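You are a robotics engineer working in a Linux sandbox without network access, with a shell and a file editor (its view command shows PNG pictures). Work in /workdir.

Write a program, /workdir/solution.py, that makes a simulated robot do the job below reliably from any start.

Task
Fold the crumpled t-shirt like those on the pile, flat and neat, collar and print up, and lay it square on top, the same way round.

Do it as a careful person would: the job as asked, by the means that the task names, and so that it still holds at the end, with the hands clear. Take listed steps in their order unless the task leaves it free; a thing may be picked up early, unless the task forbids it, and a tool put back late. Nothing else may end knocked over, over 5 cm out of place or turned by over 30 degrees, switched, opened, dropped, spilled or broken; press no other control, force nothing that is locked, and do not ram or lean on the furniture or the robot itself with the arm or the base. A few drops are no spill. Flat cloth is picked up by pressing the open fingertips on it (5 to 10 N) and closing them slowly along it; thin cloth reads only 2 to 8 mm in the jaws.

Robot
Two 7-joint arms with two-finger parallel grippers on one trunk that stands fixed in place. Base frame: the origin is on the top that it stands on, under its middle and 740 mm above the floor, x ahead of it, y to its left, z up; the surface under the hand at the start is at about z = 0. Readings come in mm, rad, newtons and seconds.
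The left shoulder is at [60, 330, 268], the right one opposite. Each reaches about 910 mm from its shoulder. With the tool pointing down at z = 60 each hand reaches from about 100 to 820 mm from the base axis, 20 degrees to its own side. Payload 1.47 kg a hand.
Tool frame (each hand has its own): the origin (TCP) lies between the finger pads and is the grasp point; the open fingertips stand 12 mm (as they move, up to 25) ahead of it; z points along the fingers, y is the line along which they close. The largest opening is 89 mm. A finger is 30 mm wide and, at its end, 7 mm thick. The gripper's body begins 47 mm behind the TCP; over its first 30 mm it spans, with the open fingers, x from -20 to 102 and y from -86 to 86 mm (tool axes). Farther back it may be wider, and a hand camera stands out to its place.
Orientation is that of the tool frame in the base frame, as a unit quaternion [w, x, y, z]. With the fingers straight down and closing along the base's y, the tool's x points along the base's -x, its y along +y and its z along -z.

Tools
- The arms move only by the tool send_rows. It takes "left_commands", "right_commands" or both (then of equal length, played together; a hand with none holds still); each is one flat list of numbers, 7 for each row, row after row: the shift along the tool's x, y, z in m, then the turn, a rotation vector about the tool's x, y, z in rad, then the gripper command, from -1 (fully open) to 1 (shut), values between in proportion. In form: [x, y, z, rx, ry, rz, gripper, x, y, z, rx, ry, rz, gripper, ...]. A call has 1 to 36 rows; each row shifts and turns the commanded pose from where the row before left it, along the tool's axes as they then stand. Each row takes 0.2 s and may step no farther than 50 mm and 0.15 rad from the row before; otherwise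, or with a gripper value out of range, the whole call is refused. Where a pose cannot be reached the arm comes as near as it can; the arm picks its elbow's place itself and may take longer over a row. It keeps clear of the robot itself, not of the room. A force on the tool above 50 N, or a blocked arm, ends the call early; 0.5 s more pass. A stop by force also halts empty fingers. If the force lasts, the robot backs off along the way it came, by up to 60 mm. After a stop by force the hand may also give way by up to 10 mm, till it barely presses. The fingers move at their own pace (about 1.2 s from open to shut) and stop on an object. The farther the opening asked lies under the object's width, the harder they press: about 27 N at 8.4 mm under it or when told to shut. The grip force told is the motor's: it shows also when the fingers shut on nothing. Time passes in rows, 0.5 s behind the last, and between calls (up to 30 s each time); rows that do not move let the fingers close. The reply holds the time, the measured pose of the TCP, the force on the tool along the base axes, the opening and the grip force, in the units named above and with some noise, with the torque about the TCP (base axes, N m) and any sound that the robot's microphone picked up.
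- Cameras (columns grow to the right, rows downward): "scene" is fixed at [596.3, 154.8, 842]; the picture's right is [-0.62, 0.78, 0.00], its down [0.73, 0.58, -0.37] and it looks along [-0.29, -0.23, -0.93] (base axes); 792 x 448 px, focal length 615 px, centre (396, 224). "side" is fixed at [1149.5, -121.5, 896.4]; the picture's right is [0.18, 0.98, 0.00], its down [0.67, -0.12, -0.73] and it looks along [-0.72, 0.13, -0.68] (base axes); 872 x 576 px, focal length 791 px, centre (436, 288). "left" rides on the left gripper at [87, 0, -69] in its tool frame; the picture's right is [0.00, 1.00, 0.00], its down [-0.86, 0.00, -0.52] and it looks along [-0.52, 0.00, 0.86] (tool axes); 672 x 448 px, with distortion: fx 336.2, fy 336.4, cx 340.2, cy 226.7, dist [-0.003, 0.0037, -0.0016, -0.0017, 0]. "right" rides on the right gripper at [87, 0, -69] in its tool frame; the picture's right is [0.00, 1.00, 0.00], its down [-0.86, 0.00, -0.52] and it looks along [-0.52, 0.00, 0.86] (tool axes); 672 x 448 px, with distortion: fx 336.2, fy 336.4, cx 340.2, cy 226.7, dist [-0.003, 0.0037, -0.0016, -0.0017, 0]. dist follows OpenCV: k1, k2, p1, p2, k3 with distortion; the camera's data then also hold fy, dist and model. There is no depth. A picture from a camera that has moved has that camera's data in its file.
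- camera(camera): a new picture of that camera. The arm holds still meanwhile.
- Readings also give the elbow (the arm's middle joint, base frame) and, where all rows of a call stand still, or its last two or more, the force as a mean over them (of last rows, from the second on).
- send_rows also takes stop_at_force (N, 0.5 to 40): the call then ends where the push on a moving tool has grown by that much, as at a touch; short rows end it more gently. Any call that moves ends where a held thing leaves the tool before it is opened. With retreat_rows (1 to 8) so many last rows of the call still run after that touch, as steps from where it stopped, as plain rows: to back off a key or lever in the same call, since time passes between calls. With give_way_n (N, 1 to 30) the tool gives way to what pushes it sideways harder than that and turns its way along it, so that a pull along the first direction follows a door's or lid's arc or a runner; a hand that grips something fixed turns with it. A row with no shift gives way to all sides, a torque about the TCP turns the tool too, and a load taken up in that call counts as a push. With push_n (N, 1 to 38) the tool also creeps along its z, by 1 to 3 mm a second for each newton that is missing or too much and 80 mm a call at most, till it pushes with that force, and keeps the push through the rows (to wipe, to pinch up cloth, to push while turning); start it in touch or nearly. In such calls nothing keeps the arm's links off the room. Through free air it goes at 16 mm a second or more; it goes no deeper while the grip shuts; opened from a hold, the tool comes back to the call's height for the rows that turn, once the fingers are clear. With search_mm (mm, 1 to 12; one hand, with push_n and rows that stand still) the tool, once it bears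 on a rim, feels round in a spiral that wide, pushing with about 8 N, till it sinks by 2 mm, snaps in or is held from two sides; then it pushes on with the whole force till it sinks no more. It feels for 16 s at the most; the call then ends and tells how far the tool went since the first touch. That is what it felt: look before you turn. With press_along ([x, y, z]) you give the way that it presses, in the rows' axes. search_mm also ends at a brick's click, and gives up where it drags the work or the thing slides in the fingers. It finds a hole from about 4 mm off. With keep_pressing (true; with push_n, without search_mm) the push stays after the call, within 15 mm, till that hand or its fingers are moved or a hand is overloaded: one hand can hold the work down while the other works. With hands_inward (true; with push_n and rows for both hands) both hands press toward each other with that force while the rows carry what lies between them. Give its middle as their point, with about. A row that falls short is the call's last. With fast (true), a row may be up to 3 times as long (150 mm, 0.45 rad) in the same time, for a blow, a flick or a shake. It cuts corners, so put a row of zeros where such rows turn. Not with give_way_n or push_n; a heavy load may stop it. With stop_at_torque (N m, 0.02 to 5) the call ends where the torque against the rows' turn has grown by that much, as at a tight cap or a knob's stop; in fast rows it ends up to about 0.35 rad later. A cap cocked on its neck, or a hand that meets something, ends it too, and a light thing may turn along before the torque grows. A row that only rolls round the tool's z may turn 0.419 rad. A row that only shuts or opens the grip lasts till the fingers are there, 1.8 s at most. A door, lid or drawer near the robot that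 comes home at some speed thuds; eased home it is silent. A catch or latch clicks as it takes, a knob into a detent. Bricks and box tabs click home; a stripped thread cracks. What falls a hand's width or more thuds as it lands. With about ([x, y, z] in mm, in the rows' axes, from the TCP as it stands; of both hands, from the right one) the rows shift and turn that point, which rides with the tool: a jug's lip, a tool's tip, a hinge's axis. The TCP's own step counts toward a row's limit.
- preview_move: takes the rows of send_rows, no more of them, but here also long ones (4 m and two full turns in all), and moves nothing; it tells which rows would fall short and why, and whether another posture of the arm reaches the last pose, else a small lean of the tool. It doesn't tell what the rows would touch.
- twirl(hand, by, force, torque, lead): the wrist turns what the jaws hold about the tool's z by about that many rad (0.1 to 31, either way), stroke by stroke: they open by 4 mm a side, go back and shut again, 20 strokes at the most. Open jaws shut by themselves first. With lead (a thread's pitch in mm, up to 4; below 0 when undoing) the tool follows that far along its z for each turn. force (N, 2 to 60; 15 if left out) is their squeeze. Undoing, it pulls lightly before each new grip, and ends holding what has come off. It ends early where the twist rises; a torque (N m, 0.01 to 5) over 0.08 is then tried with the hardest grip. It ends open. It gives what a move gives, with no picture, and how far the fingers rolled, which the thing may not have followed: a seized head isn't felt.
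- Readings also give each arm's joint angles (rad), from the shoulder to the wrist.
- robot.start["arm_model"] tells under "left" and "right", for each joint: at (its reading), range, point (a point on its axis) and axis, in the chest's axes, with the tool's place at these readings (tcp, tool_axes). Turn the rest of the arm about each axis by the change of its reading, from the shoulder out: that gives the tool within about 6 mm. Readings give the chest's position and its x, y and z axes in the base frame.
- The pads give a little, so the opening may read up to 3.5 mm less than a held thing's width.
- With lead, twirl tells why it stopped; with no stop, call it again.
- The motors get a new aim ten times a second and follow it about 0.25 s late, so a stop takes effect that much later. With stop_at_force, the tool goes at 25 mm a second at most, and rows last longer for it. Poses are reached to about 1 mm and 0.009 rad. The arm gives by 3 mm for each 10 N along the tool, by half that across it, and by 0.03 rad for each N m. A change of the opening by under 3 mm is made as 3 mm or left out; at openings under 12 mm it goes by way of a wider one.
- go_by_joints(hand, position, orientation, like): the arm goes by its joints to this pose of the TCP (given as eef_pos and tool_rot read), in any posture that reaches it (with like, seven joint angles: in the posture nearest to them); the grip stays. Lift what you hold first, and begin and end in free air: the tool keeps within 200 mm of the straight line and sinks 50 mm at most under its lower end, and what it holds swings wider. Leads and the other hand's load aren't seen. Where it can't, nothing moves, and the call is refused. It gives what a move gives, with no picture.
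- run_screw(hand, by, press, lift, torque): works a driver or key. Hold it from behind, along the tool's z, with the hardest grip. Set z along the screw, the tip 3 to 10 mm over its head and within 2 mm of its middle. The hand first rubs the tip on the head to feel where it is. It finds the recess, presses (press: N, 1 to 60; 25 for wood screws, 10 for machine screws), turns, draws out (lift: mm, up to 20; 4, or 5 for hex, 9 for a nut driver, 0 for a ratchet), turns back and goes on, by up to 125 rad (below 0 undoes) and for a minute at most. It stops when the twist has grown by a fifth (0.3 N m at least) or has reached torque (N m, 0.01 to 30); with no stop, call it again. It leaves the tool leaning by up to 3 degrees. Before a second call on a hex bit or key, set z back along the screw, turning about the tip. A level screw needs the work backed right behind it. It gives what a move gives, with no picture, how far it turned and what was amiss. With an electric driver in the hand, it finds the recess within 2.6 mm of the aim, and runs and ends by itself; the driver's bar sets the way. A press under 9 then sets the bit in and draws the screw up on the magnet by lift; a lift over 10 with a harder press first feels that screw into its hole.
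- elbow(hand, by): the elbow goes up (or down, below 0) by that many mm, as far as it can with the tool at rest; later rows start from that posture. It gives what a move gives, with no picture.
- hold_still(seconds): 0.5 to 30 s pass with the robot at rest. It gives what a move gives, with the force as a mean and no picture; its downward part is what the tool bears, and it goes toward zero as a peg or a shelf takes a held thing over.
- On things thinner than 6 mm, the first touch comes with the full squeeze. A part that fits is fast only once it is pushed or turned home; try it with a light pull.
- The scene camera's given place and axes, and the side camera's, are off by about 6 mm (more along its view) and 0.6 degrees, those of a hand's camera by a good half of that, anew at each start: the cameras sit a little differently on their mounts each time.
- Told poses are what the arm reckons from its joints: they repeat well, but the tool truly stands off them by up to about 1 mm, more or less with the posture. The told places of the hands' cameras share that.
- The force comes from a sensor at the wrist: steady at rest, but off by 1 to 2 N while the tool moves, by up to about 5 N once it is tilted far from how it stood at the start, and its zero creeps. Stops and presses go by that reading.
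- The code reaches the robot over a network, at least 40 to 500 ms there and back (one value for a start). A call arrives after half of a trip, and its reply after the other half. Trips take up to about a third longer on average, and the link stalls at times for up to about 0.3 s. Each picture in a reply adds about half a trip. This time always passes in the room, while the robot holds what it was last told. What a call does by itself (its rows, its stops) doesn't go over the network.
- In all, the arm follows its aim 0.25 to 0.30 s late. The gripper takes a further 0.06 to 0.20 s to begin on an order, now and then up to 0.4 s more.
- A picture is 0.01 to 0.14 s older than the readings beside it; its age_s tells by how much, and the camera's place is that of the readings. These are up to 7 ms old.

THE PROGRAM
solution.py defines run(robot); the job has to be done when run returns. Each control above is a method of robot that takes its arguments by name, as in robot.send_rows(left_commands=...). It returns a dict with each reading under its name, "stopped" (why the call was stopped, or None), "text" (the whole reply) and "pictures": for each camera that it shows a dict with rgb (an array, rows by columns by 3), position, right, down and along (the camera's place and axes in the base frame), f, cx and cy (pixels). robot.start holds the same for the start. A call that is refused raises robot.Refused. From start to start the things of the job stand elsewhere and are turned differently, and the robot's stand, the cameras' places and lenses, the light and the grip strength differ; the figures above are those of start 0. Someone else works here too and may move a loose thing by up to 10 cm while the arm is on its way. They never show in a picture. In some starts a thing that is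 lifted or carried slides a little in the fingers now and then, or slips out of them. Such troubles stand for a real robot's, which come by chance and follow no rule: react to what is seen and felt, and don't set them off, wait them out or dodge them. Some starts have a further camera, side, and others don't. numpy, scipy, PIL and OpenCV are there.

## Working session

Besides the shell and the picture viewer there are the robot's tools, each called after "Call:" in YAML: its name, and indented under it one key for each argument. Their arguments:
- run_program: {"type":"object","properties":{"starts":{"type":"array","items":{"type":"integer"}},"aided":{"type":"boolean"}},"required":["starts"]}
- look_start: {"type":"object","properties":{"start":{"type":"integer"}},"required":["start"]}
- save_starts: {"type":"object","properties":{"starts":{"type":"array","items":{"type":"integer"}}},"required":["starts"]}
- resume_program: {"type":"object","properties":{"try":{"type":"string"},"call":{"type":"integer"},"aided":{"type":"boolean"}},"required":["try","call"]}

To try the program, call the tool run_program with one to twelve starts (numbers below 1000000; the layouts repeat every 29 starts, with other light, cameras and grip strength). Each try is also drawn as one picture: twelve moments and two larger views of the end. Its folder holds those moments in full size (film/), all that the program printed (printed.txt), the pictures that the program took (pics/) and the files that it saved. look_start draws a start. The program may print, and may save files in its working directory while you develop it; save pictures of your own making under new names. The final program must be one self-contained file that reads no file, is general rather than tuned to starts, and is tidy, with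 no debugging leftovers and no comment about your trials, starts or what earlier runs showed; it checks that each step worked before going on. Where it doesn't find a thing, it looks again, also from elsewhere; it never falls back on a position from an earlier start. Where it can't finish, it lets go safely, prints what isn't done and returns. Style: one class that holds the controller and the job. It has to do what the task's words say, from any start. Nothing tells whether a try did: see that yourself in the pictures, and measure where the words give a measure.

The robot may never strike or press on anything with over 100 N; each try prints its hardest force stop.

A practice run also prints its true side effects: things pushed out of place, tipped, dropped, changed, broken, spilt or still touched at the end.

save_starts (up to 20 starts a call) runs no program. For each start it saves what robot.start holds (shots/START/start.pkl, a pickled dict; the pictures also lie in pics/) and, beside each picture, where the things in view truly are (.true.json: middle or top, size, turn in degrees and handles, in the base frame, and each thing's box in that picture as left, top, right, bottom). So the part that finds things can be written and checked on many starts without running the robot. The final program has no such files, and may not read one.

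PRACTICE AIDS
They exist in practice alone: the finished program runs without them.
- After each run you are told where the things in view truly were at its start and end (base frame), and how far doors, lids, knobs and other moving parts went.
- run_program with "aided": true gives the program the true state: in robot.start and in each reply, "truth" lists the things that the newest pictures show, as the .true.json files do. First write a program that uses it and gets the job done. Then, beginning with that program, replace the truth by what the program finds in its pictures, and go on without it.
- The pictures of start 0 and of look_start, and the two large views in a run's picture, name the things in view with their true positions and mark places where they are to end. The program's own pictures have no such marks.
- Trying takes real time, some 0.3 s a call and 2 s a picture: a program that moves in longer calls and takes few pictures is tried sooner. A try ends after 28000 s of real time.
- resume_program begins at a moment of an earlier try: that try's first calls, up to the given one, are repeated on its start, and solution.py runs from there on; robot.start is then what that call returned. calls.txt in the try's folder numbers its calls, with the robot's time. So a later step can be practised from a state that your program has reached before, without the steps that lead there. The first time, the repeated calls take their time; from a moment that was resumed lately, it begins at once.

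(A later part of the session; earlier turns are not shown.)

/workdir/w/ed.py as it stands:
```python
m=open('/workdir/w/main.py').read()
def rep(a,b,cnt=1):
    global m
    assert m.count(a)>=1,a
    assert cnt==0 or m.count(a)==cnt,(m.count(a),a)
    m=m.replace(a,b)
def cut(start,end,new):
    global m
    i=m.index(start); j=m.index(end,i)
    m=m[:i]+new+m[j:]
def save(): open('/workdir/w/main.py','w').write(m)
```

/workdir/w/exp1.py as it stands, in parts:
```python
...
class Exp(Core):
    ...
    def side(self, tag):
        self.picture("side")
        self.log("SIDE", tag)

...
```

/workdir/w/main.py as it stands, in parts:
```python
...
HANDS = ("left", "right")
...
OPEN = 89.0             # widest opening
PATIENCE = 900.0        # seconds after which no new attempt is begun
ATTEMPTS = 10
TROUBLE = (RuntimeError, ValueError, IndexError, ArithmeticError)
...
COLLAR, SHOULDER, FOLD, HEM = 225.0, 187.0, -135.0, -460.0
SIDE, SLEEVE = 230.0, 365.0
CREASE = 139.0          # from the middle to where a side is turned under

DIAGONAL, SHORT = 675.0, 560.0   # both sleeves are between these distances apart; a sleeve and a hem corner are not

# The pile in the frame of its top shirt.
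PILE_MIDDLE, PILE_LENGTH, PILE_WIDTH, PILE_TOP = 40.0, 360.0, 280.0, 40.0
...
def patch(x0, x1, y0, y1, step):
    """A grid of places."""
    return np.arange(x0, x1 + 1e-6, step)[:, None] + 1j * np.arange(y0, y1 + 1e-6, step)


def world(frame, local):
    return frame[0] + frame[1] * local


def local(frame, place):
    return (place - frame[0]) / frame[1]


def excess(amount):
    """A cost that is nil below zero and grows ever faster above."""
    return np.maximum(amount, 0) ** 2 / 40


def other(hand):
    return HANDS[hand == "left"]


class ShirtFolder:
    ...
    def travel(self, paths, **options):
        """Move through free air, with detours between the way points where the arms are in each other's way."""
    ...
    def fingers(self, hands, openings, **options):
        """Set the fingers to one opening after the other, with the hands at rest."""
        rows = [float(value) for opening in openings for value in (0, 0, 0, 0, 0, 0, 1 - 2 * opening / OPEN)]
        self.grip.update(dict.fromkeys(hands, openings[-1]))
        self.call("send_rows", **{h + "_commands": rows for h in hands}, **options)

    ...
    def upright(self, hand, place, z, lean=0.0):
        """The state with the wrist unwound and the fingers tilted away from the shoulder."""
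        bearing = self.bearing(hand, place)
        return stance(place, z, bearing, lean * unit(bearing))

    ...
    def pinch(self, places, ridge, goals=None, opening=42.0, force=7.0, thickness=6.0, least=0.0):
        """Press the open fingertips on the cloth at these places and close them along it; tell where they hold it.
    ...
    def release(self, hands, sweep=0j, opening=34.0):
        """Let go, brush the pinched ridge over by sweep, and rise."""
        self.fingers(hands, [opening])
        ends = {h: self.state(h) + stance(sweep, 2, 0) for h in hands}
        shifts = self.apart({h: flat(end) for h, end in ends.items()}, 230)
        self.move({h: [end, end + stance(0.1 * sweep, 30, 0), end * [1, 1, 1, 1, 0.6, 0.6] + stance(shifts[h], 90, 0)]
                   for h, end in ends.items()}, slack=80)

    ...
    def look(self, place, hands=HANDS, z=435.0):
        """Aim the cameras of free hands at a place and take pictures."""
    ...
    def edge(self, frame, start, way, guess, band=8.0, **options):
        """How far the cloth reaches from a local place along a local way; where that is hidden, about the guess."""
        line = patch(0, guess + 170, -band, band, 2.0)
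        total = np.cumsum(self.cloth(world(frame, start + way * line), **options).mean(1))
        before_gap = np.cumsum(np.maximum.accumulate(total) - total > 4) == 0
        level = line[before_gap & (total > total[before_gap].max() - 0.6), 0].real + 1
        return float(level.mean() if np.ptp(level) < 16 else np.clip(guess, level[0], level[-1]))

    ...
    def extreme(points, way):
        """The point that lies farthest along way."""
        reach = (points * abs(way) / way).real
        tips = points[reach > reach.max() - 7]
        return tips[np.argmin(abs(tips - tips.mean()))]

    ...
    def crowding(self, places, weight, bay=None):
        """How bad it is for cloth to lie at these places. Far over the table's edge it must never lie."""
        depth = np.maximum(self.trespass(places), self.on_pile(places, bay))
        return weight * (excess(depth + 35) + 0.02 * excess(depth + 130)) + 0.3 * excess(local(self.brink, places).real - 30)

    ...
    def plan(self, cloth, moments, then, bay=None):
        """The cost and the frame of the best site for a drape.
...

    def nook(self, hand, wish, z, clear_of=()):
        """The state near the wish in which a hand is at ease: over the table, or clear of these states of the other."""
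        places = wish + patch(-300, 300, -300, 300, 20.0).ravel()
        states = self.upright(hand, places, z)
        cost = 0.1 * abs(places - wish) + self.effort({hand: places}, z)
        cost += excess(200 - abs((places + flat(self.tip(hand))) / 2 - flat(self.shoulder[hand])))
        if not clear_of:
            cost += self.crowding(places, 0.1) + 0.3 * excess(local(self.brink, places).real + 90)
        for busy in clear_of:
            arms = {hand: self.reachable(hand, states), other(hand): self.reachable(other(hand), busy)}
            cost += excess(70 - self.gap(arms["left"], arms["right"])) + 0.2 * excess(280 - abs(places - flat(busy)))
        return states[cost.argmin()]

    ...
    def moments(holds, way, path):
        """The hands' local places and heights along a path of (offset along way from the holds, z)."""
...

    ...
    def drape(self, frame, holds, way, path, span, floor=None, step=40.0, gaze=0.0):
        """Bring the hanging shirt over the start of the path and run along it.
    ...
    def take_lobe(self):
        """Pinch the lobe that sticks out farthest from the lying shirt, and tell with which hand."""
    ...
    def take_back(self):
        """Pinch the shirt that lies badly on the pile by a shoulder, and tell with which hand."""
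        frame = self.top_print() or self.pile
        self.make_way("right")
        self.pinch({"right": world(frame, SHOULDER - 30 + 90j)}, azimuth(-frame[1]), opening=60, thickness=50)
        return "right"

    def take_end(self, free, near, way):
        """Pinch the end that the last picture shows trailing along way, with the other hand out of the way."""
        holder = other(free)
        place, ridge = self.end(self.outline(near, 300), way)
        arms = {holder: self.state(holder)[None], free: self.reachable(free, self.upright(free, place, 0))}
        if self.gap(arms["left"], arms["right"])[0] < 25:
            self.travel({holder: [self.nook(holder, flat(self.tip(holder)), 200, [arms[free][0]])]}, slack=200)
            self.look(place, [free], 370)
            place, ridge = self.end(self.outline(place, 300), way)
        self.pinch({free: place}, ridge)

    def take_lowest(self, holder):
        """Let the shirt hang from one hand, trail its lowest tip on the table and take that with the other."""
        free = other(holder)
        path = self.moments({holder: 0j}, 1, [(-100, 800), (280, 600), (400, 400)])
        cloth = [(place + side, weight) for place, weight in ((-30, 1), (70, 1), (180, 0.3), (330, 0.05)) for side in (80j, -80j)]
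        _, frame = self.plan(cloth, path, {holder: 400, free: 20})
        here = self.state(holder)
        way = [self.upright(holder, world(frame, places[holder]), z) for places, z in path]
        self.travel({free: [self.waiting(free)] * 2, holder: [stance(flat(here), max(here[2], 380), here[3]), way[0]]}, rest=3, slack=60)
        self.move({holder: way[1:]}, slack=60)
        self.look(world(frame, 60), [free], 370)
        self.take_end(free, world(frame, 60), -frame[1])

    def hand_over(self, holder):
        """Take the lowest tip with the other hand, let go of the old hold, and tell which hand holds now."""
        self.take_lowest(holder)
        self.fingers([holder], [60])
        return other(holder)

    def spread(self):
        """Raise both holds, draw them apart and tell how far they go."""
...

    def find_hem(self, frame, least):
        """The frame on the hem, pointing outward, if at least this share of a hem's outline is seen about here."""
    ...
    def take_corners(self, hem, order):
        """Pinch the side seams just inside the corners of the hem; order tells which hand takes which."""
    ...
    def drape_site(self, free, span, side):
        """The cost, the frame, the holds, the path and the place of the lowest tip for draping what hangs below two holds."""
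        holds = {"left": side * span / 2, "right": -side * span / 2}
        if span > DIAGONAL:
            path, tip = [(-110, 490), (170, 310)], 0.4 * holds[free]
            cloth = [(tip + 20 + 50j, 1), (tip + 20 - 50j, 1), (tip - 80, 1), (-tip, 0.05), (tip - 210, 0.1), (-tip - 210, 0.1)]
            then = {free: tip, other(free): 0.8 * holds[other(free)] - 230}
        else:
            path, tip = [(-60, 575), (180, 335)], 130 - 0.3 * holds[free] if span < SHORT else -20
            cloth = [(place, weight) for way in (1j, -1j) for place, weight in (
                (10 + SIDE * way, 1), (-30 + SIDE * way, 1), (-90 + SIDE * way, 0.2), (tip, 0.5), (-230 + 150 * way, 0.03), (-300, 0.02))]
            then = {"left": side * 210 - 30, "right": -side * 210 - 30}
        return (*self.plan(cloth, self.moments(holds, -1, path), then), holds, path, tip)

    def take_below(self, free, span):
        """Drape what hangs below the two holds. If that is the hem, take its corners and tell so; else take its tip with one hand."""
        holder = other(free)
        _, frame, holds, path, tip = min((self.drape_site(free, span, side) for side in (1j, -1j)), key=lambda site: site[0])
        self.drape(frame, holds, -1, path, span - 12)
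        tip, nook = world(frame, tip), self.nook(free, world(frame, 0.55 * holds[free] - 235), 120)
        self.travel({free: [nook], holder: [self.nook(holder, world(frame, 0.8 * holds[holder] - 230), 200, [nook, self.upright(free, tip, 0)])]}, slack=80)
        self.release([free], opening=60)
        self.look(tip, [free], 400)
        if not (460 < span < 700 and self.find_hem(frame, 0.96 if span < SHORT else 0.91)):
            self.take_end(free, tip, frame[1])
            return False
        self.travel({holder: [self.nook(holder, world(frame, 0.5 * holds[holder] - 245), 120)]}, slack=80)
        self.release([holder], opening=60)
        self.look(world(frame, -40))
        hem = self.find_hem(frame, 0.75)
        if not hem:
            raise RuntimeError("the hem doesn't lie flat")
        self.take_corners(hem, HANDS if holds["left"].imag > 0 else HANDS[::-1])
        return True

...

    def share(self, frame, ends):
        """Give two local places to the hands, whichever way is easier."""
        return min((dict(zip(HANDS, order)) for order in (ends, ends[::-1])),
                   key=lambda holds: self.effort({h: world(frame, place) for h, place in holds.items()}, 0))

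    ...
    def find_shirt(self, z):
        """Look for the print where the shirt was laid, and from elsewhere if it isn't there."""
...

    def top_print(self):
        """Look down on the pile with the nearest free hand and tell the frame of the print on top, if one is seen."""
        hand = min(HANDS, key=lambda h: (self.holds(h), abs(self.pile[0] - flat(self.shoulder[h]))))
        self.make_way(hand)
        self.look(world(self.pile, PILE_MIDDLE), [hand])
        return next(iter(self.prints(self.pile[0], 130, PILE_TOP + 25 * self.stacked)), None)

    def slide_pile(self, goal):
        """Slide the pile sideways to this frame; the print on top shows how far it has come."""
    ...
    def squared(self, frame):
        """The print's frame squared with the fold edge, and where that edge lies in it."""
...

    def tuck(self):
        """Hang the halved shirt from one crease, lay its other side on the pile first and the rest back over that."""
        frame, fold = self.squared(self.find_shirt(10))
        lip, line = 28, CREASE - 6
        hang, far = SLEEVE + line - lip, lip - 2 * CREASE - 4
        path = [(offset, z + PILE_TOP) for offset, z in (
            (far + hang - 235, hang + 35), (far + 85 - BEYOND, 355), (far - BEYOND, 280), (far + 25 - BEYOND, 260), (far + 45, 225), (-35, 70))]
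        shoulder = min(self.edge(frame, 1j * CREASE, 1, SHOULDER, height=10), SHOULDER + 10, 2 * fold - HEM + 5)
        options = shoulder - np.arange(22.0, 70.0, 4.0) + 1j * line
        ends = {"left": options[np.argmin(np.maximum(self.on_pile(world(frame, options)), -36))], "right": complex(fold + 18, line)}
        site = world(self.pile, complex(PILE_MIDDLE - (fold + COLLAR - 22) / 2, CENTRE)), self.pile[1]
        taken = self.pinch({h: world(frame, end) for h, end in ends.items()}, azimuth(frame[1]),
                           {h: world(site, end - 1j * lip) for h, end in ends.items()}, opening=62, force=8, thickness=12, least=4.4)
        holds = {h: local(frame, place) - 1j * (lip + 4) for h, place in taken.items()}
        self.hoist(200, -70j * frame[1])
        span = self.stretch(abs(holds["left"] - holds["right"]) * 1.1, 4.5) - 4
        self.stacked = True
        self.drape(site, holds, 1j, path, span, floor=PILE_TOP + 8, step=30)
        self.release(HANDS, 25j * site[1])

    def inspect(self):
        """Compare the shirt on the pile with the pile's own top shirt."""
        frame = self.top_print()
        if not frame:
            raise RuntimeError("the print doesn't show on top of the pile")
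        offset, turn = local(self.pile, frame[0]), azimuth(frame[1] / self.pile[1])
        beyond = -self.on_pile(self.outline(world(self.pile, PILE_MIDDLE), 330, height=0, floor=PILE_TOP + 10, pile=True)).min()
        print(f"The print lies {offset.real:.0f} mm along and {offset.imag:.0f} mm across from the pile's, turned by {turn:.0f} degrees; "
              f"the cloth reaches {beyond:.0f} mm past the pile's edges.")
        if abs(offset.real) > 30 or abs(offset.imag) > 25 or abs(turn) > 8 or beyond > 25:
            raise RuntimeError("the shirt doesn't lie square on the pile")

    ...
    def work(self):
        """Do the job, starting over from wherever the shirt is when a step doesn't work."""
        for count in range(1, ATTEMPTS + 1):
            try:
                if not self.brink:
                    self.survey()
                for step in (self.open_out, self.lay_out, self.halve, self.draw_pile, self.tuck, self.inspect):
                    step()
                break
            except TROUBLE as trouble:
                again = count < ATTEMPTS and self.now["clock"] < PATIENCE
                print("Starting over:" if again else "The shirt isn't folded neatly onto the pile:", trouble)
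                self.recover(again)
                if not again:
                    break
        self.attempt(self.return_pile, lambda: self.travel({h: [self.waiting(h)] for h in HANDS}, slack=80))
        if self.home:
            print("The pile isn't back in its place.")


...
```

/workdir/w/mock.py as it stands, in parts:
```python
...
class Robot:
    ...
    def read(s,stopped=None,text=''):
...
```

```bash
cd /workdir/w; cat > /tmp/e1.py <<'P'
exec(open('ed.py').read())
rep('''PATIENCE = 900.0        # seconds after which no new attempt is begun
''','''PATIENCE = 800.0        # seconds after which the shirt is not opened any more
OPENING_TIME = 130.0    # seconds that it takes at least to open it
''')
rep('''SIDE, SLEEVE = 230.0, 365.0
''','''NECK, SIDE, SLEEVE = 75.0, 230.0, 365.0
''')
rep('''DIAGONAL, SHORT = 675.0, 560.0   # both sleeves are between these distances apart; a sleeve and a hem corner are not
''','''# From one sleeve, the near corner of the hem is between the first two of these distances away, the other sleeve between
# the last two, and the far corner of the hem beyond them all.
SPANS = 420.0, 560.0, 675.0
''')
rep('''    def nook(self, hand, wish, z, clear_of=()):
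        """The state near the wish in which a hand is at ease: over the table, or clear of these states of the other."""
''','''    def nook(self, hand, wish, z, clear_of=(), shun=np.inf):
        """The state near the wish in which a hand is at ease: over the table and away from the place to shun, or else
        clear of these states of the other hand."""
''')
rep('''            cost += self.crowding(places, 0.1) + 0.3 * excess(local(self.brink, places).real + 90)
''','''            cost += self.crowding(places, 0.1) + 0.3 * excess(local(self.brink, places).real + 90) + excess(215 - abs(places - shun))
''')
rep('''opening=60, thickness=50)''','''opening=60, thickness=14)''')
rep('''        """Pinch the end that the last picture shows trailing along way, with the other hand out of the way."""''',
    '''        """Pinch the end that the last picture shows trailing along way, with the other hand out of the way; tell where."""''')
rep('''        self.pinch({free: place}, ridge)

''','''        return self.pinch({free: place}, ridge)[free]

''')
rep('''        path = self.moments({holder: 0j}, 1, [(-100, 800), (280, 600), (400, 400)])
        cloth = [(place + side, weight) for place, weight in ((-30, 1), (70, 1), (180, 0.3), (330, 0.05)) for side in (80j, -80j)]
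        _, frame = self.plan(cloth, path, {holder: 400, free: 20})
''','''        path = self.moments({holder: 0j}, 1, [(-120, 800), (-70, 720), (410, 500), (430, 400)])
        cloth = [(place + side, weight) for place, weight in ((-70, 0.1), (0, 1), (90, 1), (200, 0.3), (340, 0.05)) for side in (80j, -80j)]
        _, frame = self.plan(cloth, path, {holder: 430, free: 50})
''')
rep('''        self.look(world(frame, 60), [free], 370)
        self.take_end(free, world(frame, 60), -frame[1])

    def hand_over(self, holder):
        """Take the lowest tip with the other hand, let go of the old hold, and tell which hand holds now."""
        self.take_lowest(holder)
        self.fingers([holder], [60])
        return other(holder)
''','''        self.look(world(frame, 100), [free], 370)
        self.take_end(free, world(frame, 100), -frame[1])
''')
rep('''        if span > DIAGONAL:
            path, tip = [(-110''','''        if span > SPANS[2]:
            path, tip = [(-110''')
rep('''if span < SHORT else -20''','''if span < SPANS[1] else -20''')
cut('''    def take_below(self, free, span):''','''    def share(self''','''    def let_down(self, free, span):
        """Drape what hangs below the two holds, let go with one hand and look with it.

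        Tells the frame of the drape, the holds in it, and where the lowest tip is expected."""
        holder = other(free)
        _, frame, holds, path, tip = min((self.drape_site(free, span, side) for side in (1j, -1j)), key=lambda site: site[0])
        self.drape(frame, holds, -1, path, span - 12)
        tip = world(frame, tip)
        nook = self.nook(free, world(frame, 0.55 * holds[free] - 235), 120, shun=tip)
        aside = self.nook(holder, world(frame, 0.8 * holds[holder] - 230), 200, [nook, self.upright(free, tip, 0)])
        self.travel({free: [nook], holder: [aside]}, slack=80)
        self.release([free], opening=60)
        self.look(tip, [free], 400)
        return frame, holds, tip

    def take_tip(self, free, span):
        """Exchange one hand's hold for the tip that hangs below the two, and tell whether that hung on this hand's side."""
        frame, holds, tip = self.let_down(free, span)
        return (local(frame, self.take_end(free, tip, frame[1])) / holds[free]).real > 0

    def take_hem(self, free, span):
        """Tell whether the hem hangs below the two holds. If it does, exchange them for its corners."""
        holder = other(free)
        frame, holds, _ = self.let_down(free, span)
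        if not self.find_hem(frame, 0.91):
            return False
        self.travel({holder: [self.nook(holder, world(frame, 0.5 * holds[holder] - 245), 120)]}, slack=80)
        self.release([holder], opening=60)
        self.look(world(frame, -40))
        hem = self.find_hem(frame, 0.75)
        if not hem:
            raise RuntimeError("the hem doesn't lie flat")
        self.take_corners(hem, HANDS if holds["left"].imag > 0 else HANDS[::-1])
        return True

    def take_first(self):
        """Get one hand a hold on the shirt and the pile out of the way, and tell which hand that is."""
        holder = next((h for h in HANDS if self.holds(h)), None) or self.take_lobe()
        self.stacked = False
        home = self.home or self.pile
        depot = world(home, -1j * self.leeway), home[1]
        if abs(local(depot, self.pile[0]).imag) > 40:
            if holder == "left":
                self.take_lowest(holder)
                self.fingers([holder], [60])
                holder = "right"
            self.slide_pile(depot)
        return holder

    def open_out(self):
        """Go from tip to tip until the hands hold the two corners of the hem.

        Below a sleeve hangs the far corner of the hem, below these two the other sleeve, and below both sleeves the
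        hem. How far the hands can be drawn apart tells which tips they hold, and so which of them has to let go."""
        free, expected = other(self.take_first()), None
        self.take_lowest(other(free))
        while self.now["clock"] < PATIENCE:
            span = self.spread()
            held = (None, "one side", "sleeves", "diagonal")[np.searchsorted(SPANS, span)]
            if held == "diagonal":
                expected = "sleeves" if self.take_tip(free, span) else "one side"
            elif held == expected == "one side":
                free, expected = other(free), "sleeves"
                self.take_tip(free, span)
            elif expected and held == "sleeves" and self.take_hem(free, span):
                return
            else:
                free, expected = free if expected else other(free), None
                self.fingers([free], [60])
                self.take_lowest(other(free))
        raise RuntimeError("the hem doesn't come to hang straight")

''')
rep('''    def top_print(self):
        """Look down on the pile with the nearest free hand and tell the frame of the print on top, if one is seen."""''',
'''    def top_print(self, aim=PILE_MIDDLE):
        """Look down on the pile with the nearest free hand and tell the frame of the print on top, if one is seen."""''')
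rep('''        self.look(world(self.pile, PILE_MIDDLE), [hand])
''','''        self.look(world(self.pile, aim), [hand])
''')
cut('''    def tuck(self):''','''        lip, line = 28''','''    def shear(self, frame):
        """How far the shoulder has come to lie aside from the print, as the collar's point shows."""
        places = patch(150, 260, 20, 120, 2.0)
        places = places[self.cloth(world(frame, places), 10) > 0.3]
        point = self.extreme(places, 1 + 0.15j) if len(places) else None
        if point is None or self.cloth(world(frame, point + np.array([16, 16 + 12j, 16 - 12j])), 10).max() > -0.5:
            return 0.0
        return 0.75 * np.clip(point.imag - NECK, -36, 12)

    def tuck(self):
        """Hang the halved shirt from one crease, lay its other side on the pile first and the rest back over that."""
        frame = self.find_shirt(10)
        shear = {"left": 1j * self.shear(frame), "right": 0}
        frame, fold = self.squared(frame)
''')
rep('''        shoulder = min(self.edge(frame, 1j * CREASE, 1, SHOULDER, height=10), SHOULDER + 10, 2 * fold - HEM + 5)
        options = shoulder - np.arange(22.0, 70.0, 4.0) + 1j * line
''','''        shoulder = min(self.edge(frame, 1j * CREASE + shear["left"], 1, SHOULDER, height=10), SHOULDER + 10, 2 * fold - HEM + 5)
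        options = shoulder - np.arange(22.0, 70.0, 4.0) + 1j * line + shear["left"]
''')
rep('''local(frame, place) - 1j * (lip + 4) for''','''local(frame, place) - shear[h] - 1j * (lip + 4) for''')
rep('''        frame = self.top_print()
        if not frame:
            raise RuntimeError("the print doesn't show on top''','''        frame = self.top_print(FOLD + 20 - 40j)
        if not frame:
            raise RuntimeError("the print doesn't show on top''')
rep('''floor=PILE_TOP + 10, pile=True''','''floor=PILE_TOP + 28, pile=True''')
rep('''or beyond > 25:''','''or beyond > 27:''')
rep('''self.now["clock"] < PATIENCE
                print''','''self.now["clock"] + OPENING_TIME < PATIENCE
                print''')
save()
P
python3 /tmp/e1.py; grep -n "DIAGONAL\|SHORT\|hand_over\|self.shirt" main.py; grep -h "^\[0\].*variant" ../runs/022_start{30,36,47,55,40,49,51}/log.txt | cut -c1-60; cat kin_test.py
```

```text
112:        self.shirt = None       # frame in which the shirt was last laid
957:        self.shirt = frame
962:            self.look(world(self.shirt, 20) + aside)
964:            frames = [frame for frame in self.prints(self.shirt[0], 160, z) if abs(frame[0] - self.pile[0]) > 150]
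972:        frame = frame[0], unit(azimuth(frame[1] + self.shirt[1]))
990:        self.shirt = site
[0] t=0 w=0 variant 336 {'limit': 350}
[0] t=0 w=0 variant 426 {'limit': 350}
[0] t=0 w=0 variant 30 {'limit': 350}
[0] t=0 w=0 variant 515 {'limit': 350}
[0] t=0 w=0 variant 223 {'limit': 350}
[0] t=0 w=0 variant 3 {'limit': 350}
[0] t=0 w=0 variant 142 {'limit': 350}
"""kinematics only: lay_out .. stack on all layouts"""
import sys,os,numpy as np
src=open('mock.py').read(); exec(src[:src.index("if __name__")] if "if __name__" in src else src)
Cloth.step=lambda *a:None
Robot.render=lambda s,c:{}
exec(open('main.py').read())
for kv in os.environ.get('PV','').split(): k,v=kv.split('='); globals()[k]=float(v)
class K(ShirtFolder):
    stage='';
    def holds(s,h): return s.grip[h]==0
    def width(s,h): return 6.
    def view(s,*a): pass
    def find_pile(s,*a): return True
    def find_shirt(s,z): s.look(world(s.shirt,20)); return s.shirt
    def prints(s,near,*a): return [s.pile] if near==s.pile[0] else [(near,s.last[1])]
    def plan(s,*a):
        c,s.last=super().plan(*a); s.costs.setdefault(s.stage,[]).append(round(c)); return c,s.last
    def squared(s,f,*a): return f,-140.
    def border(s,f,st,w,g,*a,**k): return g,1,0
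    def edge(s,f,st,w,g,*a,**k): return g if g!=COLLAR else 210
    def stretch(s,limit,pull):
        span={'lay_out':440,'halve':475}.get(s.stage,limit/1.04); m,a,_=s.pair(); s.carry([(m,a,span,s.tip('left')[2],0j)],slack=80); return span
    def move(s,paths,*a,**k):
        t=s.tracks(paths,47.0); B=np.broadcast_arrays(*(t.get(h,s.state(h)[None]) for h in HANDS)); G=s.gap(*B); g=G.min()
        if g<15: print(n_,'  LOW',s.stage,sys._getframe(1).f_code.co_name,sys._getframe(2).f_code.co_name,round(g),G.argmin(),'/',len(G),[np.round(b[G.argmin()]).astype(int).tolist() for b in B])
        s.gaps[s.stage]=min(s.gaps.get(s.stage,999),round(g)); n=len(s.robot.short)
        try: super().move(paths,*a,**k)
        finally:
            if len(s.robot.short)>n: s.shorts.append((s.stage,s.robot.short[n][:40].strip(),[np.round(s.state(h)).astype(int).tolist() for h in HANDS]))
    def hoist(s,*a):
        s.took=[np.round(s.state(h)).astype(int).tolist()[3:] for h in HANDS],round(s.pair()[1]); super().hoist(*a)
    def release(s,hands,*a,**k):
        if s.stage=='tuck': s.landed=[np.round(s.state(h)).astype(int).tolist() for h in HANDS]
        super().release(hands,*a,**k)
for n in map(int,sys.argv[1:]):
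    n_=n; r=Robot(n); x=K(r); L=r.L; x.gaps={}; x.shorts=[]; x.costs={}; x.landed=None
    d=unit(L['yaw']+90); x.pile=(complex(*L['pile'])-41*d,d); v=complex(*r.v); x.brink=(v*L['edge'],v)
    pl=patch(300,440,-100,100,10.0); x.middle=pl.flat[np.argmin(x.trespass(pl)+0.3*abs(pl-400))]
    for h in HANDS: x.unwind(h)
    err=''
    try:
        for st in ('lay_out','halve','draw_pile','tuck','return_pile'): x.stage=st; x.grip=dict.fromkeys(HANDS,0) if st=='lay_out' else x.grip; getattr(x,st)()
    except RuntimeError as e: err=f'FAILED {st} {e}'
    print(n,'gaps',list(x.gaps.values()),'cost',[min(c) for c in x.costs.values()],getattr(x,'took',0),x.landed,err,x.shorts[:3],flush=True)
```

```bash
cd /workdir/w; ls -la; wc -l main.py; sed -n 1,330p main.py
```

```text
total 736
drwxr-xr-x  3 agent agent   4096 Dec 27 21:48 .
drwxr-xr-x  9 agent agent   4096 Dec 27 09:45 ..
-rw-r--r--  1 agent agent    160 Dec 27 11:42 a.txt
-rw-r--r--  1 agent agent    189 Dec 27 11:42 b.txt
-rwxr-xr-x  1 agent agent    184 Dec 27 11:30 build.sh
-rw-r--r--  1 agent agent  11810 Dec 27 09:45 core.py
-rw-r--r--  1 agent agent   7565 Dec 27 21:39 dev.py
-rw-r--r--  1 agent agent    319 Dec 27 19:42 ed.py
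-rw-r--r--  1 agent agent  22206 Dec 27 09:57 exp1.py
-rw-r--r--  1 agent agent   2432 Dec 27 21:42 kin_open.py
-rw-r--r--  1 agent agent   2787 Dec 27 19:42 kin_test.py
-rw-r--r--  1 agent agent 168205 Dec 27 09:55 m.png
-rw-r--r--  1 agent agent  66230 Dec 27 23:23 main.py
-rw-r--r--  1 agent agent  47251 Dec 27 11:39 main_v1.py
-rw-r--r--  1 agent agent  50989 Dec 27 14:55 main_v2.py
-rw-r--r--  1 agent agent  54551 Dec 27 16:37 main_v3.py
-rw-r--r--  1 agent agent  55350 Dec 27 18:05 main_v4.py
-rw-r--r--  1 agent agent  56294 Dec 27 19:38 main_v5.py
-rw-r--r--  1 agent agent  59749 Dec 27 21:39 main_v6.py
-rw-r--r--  1 agent agent  64531 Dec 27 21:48 main_v7.py
-rwxr-xr-x  1 agent agent    223 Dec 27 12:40 mk.sh
drwxr-xr-x 31 agent agent   4096 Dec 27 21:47 mock
-rw-r--r--  1 agent agent  11843 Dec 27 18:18 mock.py
-rw-r--r--  1 agent agent   2145 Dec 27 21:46 sites.py
-rw-r--r--  1 agent agent    480 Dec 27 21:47 var.py
-rw-r--r--  1 agent agent    697 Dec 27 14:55 var_v2.py
1168 main.py
"""Fold the crumpled t-shirt and lay it on the pile.

The shirt is opened by its lowest tips, laid out by its hem and halved. Then it is hung from one crease and laid on the
pile with both sides turned under. Each of these is a pinch, a taut hang and a drape. A pile that one hand can't reach
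across is slid toward that hand for the last step, and slid back afterwards.

Places in the plane are complex numbers x + iy in mm. A frame is (origin, unit direction); a shirt's frame starts on
the orange line of its print and points to the collar. A hand's state is [x, y, z, heading, lean x, lean y]: where
its fingertips are, and how it is rolled and tilted, in degrees.
"""
import cv2
import numpy as np
from scipy import ndimage
from scipy.spatial.transform import Rotation

HANDS = ("left", "right")
UP = np.array([0.0, 0.0, 1.0])
TIP = 24.0              # fingertips ahead of the TCP
OPEN = 89.0             # widest opening
PATIENCE = 800.0        # seconds after which the shirt is not opened any more
OPENING_TIME = 130.0    # seconds that it takes at least to open it
ATTEMPTS = 10
TROUBLE = (RuntimeError, ValueError, IndexError, ArithmeticError)

# The shirt in its own frame.
COLLAR, SHOULDER, FOLD, HEM = 225.0, 187.0, -135.0, -460.0
NECK, SIDE, SLEEVE = 75.0, 230.0, 365.0
CREASE = 139.0          # from the middle to where a side is turned under

# From one sleeve, the near corner of the hem is between the first two of these distances away, the other sleeve between
# the last two, and the far corner of the hem beyond them all.
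SPANS = 420.0, 560.0, 675.0

# The pile in the frame of its top shirt.
PILE_MIDDLE, PILE_LENGTH, PILE_WIDTH, PILE_TOP = 40.0, 360.0, 280.0, 40.0
ROOM = 1110.0           # the least sum of the distances from the robot to the table's edge and to the pile

# Folding it onto the pile.
CENTRE = 11.0           # the drape is aimed this far aside, since the cloth falls short of the hands
BEYOND = 12.0           # how far the hands go past the far crease
REACH = 908.0           # of the fingertips from the shoulder, with the hand leaning


def unit(angle):
    return np.exp(1j * np.radians(angle))


def azimuth(place):
    return np.degrees(np.angle(place))


def wrap(angle):
    return (angle + 180.0) % 360.0 - 180.0


def norm(vector):
    return np.linalg.norm(vector, axis=-1)


def flat(point):
    point = np.asarray(point, float)
    return point[..., 0] + 1j * point[..., 1]


def solid(place, z):
    return np.stack(np.broadcast_arrays(np.real(place), np.imag(place), z), -1)


def stance(place, z, heading, lean=0j):
    return np.stack(np.broadcast_arrays(np.real(place), np.imag(place), z, heading, np.real(lean), np.imag(lean)), -1)


def patch(x0, x1, y0, y1, step):
    """A grid of places."""
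    return np.arange(x0, x1 + 1e-6, step)[:, None] + 1j * np.arange(y0, y1 + 1e-6, step)


def world(frame, local):
    return frame[0] + frame[1] * local


def local(frame, place):
    return (place - frame[0]) / frame[1]


def excess(amount):
    """A cost that is nil below zero and grows ever faster above."""
    return np.maximum(amount, 0) ** 2 / 40


def other(hand):
    return HANDS[hand == "left"]


class ShirtFolder:
    """The controller and the job. A step that doesn't work raises RuntimeError."""

    def __init__(self, robot):
        self.robot = robot
        self.now = robot.start
        self.grip = dict.fromkeys(HANDS, OPEN)
        chest = np.array(robot.start["chest axes"], float).T
        models = robot.start["arm_model"]
        self.shoulder = {h: chest @ models[h]["point"][0] + robot.start["chest position"] for h in HANDS}
        self.sense = {h: np.sign(models[h]["axis"][0][2]) for h in HANDS}
        self.white, self.views = {}, []
        self.pile = None        # frame of the pile's top shirt
        self.home = None        # frame from which the pile was slid away, as long as it isn't back
        self.leeway = 0.0       # how far the pile has to give way while the shirt is opened
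        self.brink = None       # frame on the table's far edge, pointing outward
        self.middle = 380 + 0j  # the middle of the free part of the table
        self.shirt = None       # frame in which the shirt was last laid
        self.stacked = False    # whether the shirt has been brought over the pile

    def call(self, name, **arguments):
        try:
            reply = getattr(self.robot, name)(**arguments)
        except self.robot.Refused as refusal:
            raise RuntimeError(f"{name} was refused: {refusal}") from None
        if "left_eef_pos" in reply:
            self.now = reply
        return reply

    # ------------------------------------------------------------------ the arms' geometry

    def axes(self, hand):
        w, x, y, z = self.now[hand + "_tool_rot"]
        return Rotation.from_quat([x, y, z, w])

    def tip(self, hand):
        return np.array(self.now[hand + "_eef_pos"], float) + self.axes(hand).apply(TIP * UP)

    def width(self, hand):
        return self.now[hand + "_width"]

    def holds(self, hand):
        return self.grip[hand] == 0 and self.width(hand) > 0.8

    def bearing(self, hand, place):
        return azimuth(place - flat(self.shoulder[hand]))

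    def state(self, hand):
        axes, tip = self.axes(hand), self.tip(hand)
        z = axes.apply(UP)
        lean = unit(azimuth(flat(z))) * np.degrees(np.arccos(np.clip(-z[2], -1, 1)))
        heading = azimuth(flat((self.tilt(lean).inv() * axes).apply([1, 0, 0])))
        bearing = self.bearing(hand, flat(tip))
        return stance(flat(tip), tip[2], bearing + wrap(heading - bearing), lean)

    @staticmethod
    def tilt(lean):
        return Rotation.from_rotvec(solid(-1j * lean, 0), degrees=True)

    def poses(self, states):
        """The TCP's positions and rotations."""
        roll = Rotation.from_euler("zx", np.c_[-states[:, 3], np.full(len(states), 180)], degrees=True)
        axes = self.tilt(flat(states[:, 4:])) * roll
        return states[:, :3] - axes.apply(TIP * UP), axes

    def wrist(self, hand, states):
        """Where the wrist joint and the flange are."""
        lean = flat(states[..., 4:]) * np.pi / 180
        z = solid(lean * np.sinc(abs(lean) / np.pi), -np.cos(abs(lean)))
        flange = states[..., :3] - (247 + TIP) * z
        offset = np.cross(z, solid(unit(self.bearing(hand, flat(states[..., :3] - 100 * z)) + 90), 0))
        return flange - 76 * offset / np.maximum(norm(offset), 1e-6)[..., None], flange

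    def strain(self, hand, states):
        """By how many mm the wrist is outside the shell in which the arm moves freely."""
        d = self.wrist(hand, states)[0] - self.shoulder[hand]
        return (np.maximum(norm(d) - 622, 0) + np.maximum(205 - norm(d), 0)
                + np.maximum(np.minimum(150 - abs(flat(d)), 260 - d[..., 2]), 0))

    def reachable(self, hand, states):
        """The states with as much lean added, away from the shoulder or toward it, as the reach asks."""
        states = np.array(states, float, ndmin=2)
        extra = np.arange(-35.0, 120.0)
        options = states[:, None] + stance(0j, 0, 0, extra * unit(self.bearing(hand, flat(states)))[:, None])
        return options[np.arange(len(states)), np.argmin(self.strain(hand, options) + 0.25 * abs(extra), 1)]

    def body(self, hand, states, elbow=None):
        """Centres and radii of spheres that cover the arm; the last four are the gripper."""
        tcp, axes = self.poses(states)
        wrist, flange = self.wrist(hand, states)
        shoulder = np.broadcast_to(self.shoulder[hand], wrist.shape)
        if elbow is None:
            d = wrist - shoulder
            reach = np.minimum(norm(d), 648)
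            bend = np.arccos(np.clip((298 ** 2 + reach ** 2 - 351 ** 2) / (2 * 298 * reach), -1, 1))
            pitch = np.arctan2(d[:, 2], abs(flat(d))) + bend
            elbow = shoulder + 298 * solid(unit(azimuth(flat(d))) * np.cos(pitch), np.sin(pitch))
        links = ((shoulder * [1, 1, 0.1], shoulder, 4, 66), (shoulder, elbow, 5, 68), (elbow, wrist, 6, 58),
                 (flange, flange + (tcp - flange) * 0.62, 4, 46))
        spheres = [(a + (b - a) * t, radius) for a, b, count, radius in links for t in np.linspace(0, 1, count)]
        spheres += [(tcp + axes.apply(point), 31) for point in ((0, 45, -55), (0, -45, -55), (76, 0, -70), (0, 0, 0))]
        return np.stack([centre for centre, _ in spheres], 1), np.array([radius for _, radius in spheres])

    def gap(self, left, right):
        """The gap between the arms for each pair of states."""
        (a, ra), (b, rb) = self.body("left", left), self.body("right", right)
        return (norm(a[:, :, None] - b[:, None]) - ra[:, None] - rb).min((1, 2))

    def clearance(self, left, right):
        """The gap between the arms, or between one of them and the mast, whichever is less."""
        gap = self.gap(left, right)
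        for centres, radii in (self.body("left", left), self.body("right", right)):
            gap = np.minimum(gap, (abs(flat(centres)) - radii - np.where(centres[..., 2] < 130, 35, 0)).min(1))
        return gap

    def depth(self, states, opening):
        """How far the lowest part of a tilted gripper lies under the middle of its fingertips."""
        parts = [(x, y * side, z) for side in (1, -1) for x, y, z in (
            (15, opening / 2 + 7, 0), (-15, opening / 2 + 7, 0), (102, 25, -71), (-20, 50 + 0.4 * opening, -71),
            (20, 50 + 0.4 * opening, -71), (-46, 0, -150))]
        return -(self.poses(states)[1].as_matrix()[:, 2] @ np.transpose(parts)).min(1)

    # ------------------------------------------------------------------ motion

    def tracks(self, paths, step):
        """Cut the hands' paths through their way points into rows that they run together."""
        last = {h: self.state(h) for h in paths}
        tracks = {h: [] for h in paths}
        for k in range(max(map(len, paths.values()))):
            dense, effort = {}, 1e-6
            for h, path in paths.items():
                goal = np.array(path[min(k, len(path) - 1)], float)
                bearing = self.bearing(h, flat(goal))
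                goal[3] = bearing + wrap(goal[3] - bearing)
                dense[h] = self.reachable(h, np.linspace(last[h], goal, 41))
                dense[h][0] = tracks[h][-1][-1] if k else last[h]
                last[h] = goal
                tcp, axes = self.poses(dense[h])
                turns = (axes[:-1].inv() * axes[1:]).magnitude()
                effort = np.maximum(effort, np.maximum(norm(np.diff(tcp, axis=0)) / step, turns / 0.14))
            effort = np.r_[0, np.cumsum(effort)]
            marks = np.linspace(0, effort[-1], int(np.ceil(effort[-1])) + 1)[1:]
            for h in paths:
                tracks[h].append(np.stack([np.interp(marks, effort, column) for column in dense[h].T], 1))
        return {h: np.vstack(parts) for h, parts in tracks.items()}

    def rows(self, hand, track):
        here, turned, rows = np.array(self.now[hand + "_eef_pos"], float), self.axes(hand), []
        tcp, axes = self.poses(track)
        for k in range(len(track)):
            shift, turn = turned.inv().apply(tcp[k] - here), (turned.inv() * axes[k]).as_rotvec()
            shift, turn = shift * min(1, 49.8 / (norm(shift) + 1e-9)), turn * min(1, 0.149 / (norm(turn) + 1e-9))
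            rows += [*shift / 1000, *turn, 1 - 2 * self.grip[hand] / OPEN]
            here, turned = here + turned.apply(shift), turned * Rotation.from_rotvec(turn)
        return [float(value) for value in rows]

    def move(self, paths, step=47.0, rest=0, slack=15.0, **options):
        """Run the hands through their way points, skipping rows that fall short; they must end within slack mm."""
        tracks = {h: np.vstack([t] + [t[-1]] * rest) for h, t in self.tracks(paths, step).items()}
        gaps = self.gap(*np.broadcast_arrays(*(tracks.get(h, self.state(h)[None]) for h in HANDS)))
        if gaps.min() < min(gaps[0], 0) - 15:
            raise RuntimeError("the arms would meet")
        for _ in range(10):
            part = {h: track[:35] for h, track in tracks.items()}
            reply = self.call("send_rows", **{h + "_commands": self.rows(h, t) for h, t in part.items()}, **options)
            for h in HANDS:
                if self.grip[h] == 0 and not self.holds(h):
                    self.grip[h] = 60
                    raise RuntimeError(f"the cloth left the {h} hand")
            if reply["stopped"]:
                if "stop_at_force" in options:
                    return
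                raise RuntimeError("a move was stopped: " + reply["stopped"])
            misses = np.max([norm((t - self.state(h)) * [1, 1, 1, 2, 2, 2]) for h, t in part.items()], 0)
            done = len(misses) if misses[-1] < 10 else np.argmin(misses) + 2
            if done >= len(next(iter(tracks.values()))):
                break
            tracks = {h: track[done:] for h, track in tracks.items()}
        if max(norm(self.tip(h) - track[-1, :3]) for h, track in tracks.items()) > slack:
            raise RuntimeError("a hand fell short of its goal")

    def routes(self, hand, start, goal):
        """Ways from one state to another in three legs: straight, early, late, and round, back or over something."""
        goal = goal + stance(0j, 0, self.bearing(hand, flat(goal)) + wrap(goal[3] - self.bearing(hand, flat(goal))) - goal[3])
        rise, back = stance(0j, goal[2] - start[2], 0), stance(-130 * unit(self.bearing(hand, flat(start))), 0, 0)
        aside, above = stance(150j if hand == "left" else -150j, 0, 0), stance(0j, 170, 0)
        vias = [np.linspace(start, goal, 4)[1:3], (goal, goal), (start, start), (start + rise, goal), (start, goal - rise)]
        vias += [pair for shift in (aside, back, aside + back, above) for pair in ((start + shift, goal + shift), (start + shift, start + shift + rise))]
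        return np.array([[start, *pair, goal] for pair in vias])

    def detour(self, starts, goals):
        """Way points for hands that go to these goals: the shortest on which the arms keep clear of each other."""
        routes, states, costs = {}, {}, {}
        for h in HANDS:
            routes[h] = self.routes(h, starts[h], goals[h]) if h in goals else np.tile(starts[h], (1, 4, 1))
            states[h] = np.linspace(routes[h][:, :-1], routes[h][:, 1:], 6, axis=2).reshape(-1, 6)
            states[h] = self.reachable(h, states[h]).reshape(len(routes[h]), -1, 6)
            cramped = self.strain(h, states[h]) + np.maximum(170 - abs(flat(states[h])), 0)
            costs[h] = 0.02 * norm(np.diff(routes[h][..., :3], axis=1)).sum(1) + cramped.max(1) + np.arange(len(cramped))
        i, j = np.indices((len(costs["left"]), len(costs["right"]))).reshape(2, -1)
        left, right = states["left"][i], states["right"][j]
        gap = self.gap(left.reshape(-1, 6), right.reshape(-1, 6)).reshape(len(i), -1)
        span = norm(left[..., :3] - right[..., :3]) * all(map(self.holds, HANDS))
        crush = np.maximum(min(35, gap[0, 0], gap[0, -1]) - gap.min(1), 0)
        k = np.argmin(costs["left"][i] + costs["right"][j] + 2 * crush + np.maximum(span.max(1) - max(*span[0, [0, -1]], 350), 0))
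        return {h: list(routes[h][index[k], 1 if k else 3:]) for h, index in zip(HANDS, (i, j)) if h in goals}

    def travel(self, paths, **options):
        """Move through free air, with detours between the way points where the arms are in each other's way."""
        last, ways = {h: self.state(h) for h in HANDS}, {h: [] for h in paths}
        for goals in zip(*paths.values()):
            for h, points in self.detour(last, dict(zip(paths, goals))).items():
                ways[h] += points
                last[h] = points[-1]
        self.move(ways, **options)

    def fingers(self, hands, openings, **options):
        """Set the fingers to one opening after the other, with the hands at rest."""
        rows = [float(value) for opening in openings for value in (0, 0, 0, 0, 0, 0, 1 - 2 * opening / OPEN)]
        self.grip.update(dict.fromkeys(hands, openings[-1]))
        self.call("send_rows", **{h + "_commands": rows for h in hands}, **options)

    def unwind(self, hand):
        """Go by the joints to a lookout in front of the shoulder, with the elbow up and the wrist unwound."""
        goal = self.upright(hand, flat(self.shoulder[hand]) + 345 * unit(-17 if hand == "left" else 17), 520, 36)
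        tcp, axes = self.poses(goal[None])
        like = np.array([np.radians(goal[3]) * self.sense[hand], 0, 0, 1.7, 0, 1, 0])
        self.call("go_by_joints", hand=hand, position=tcp[0].tolist(),
                  orientation=np.roll(axes.as_quat()[0], 1).tolist(), like=like.tolist())

    def wound(self, hand):
        joints = self.now[hand + "_joint angles"]
        return abs(joints[2]) > 1.1 or abs(joints[4]) > 1.5

    def upright(self, hand, place, z, lean=0.0):
        """The state with the wrist unwound and the fingers tilted away from the shoulder."""
```

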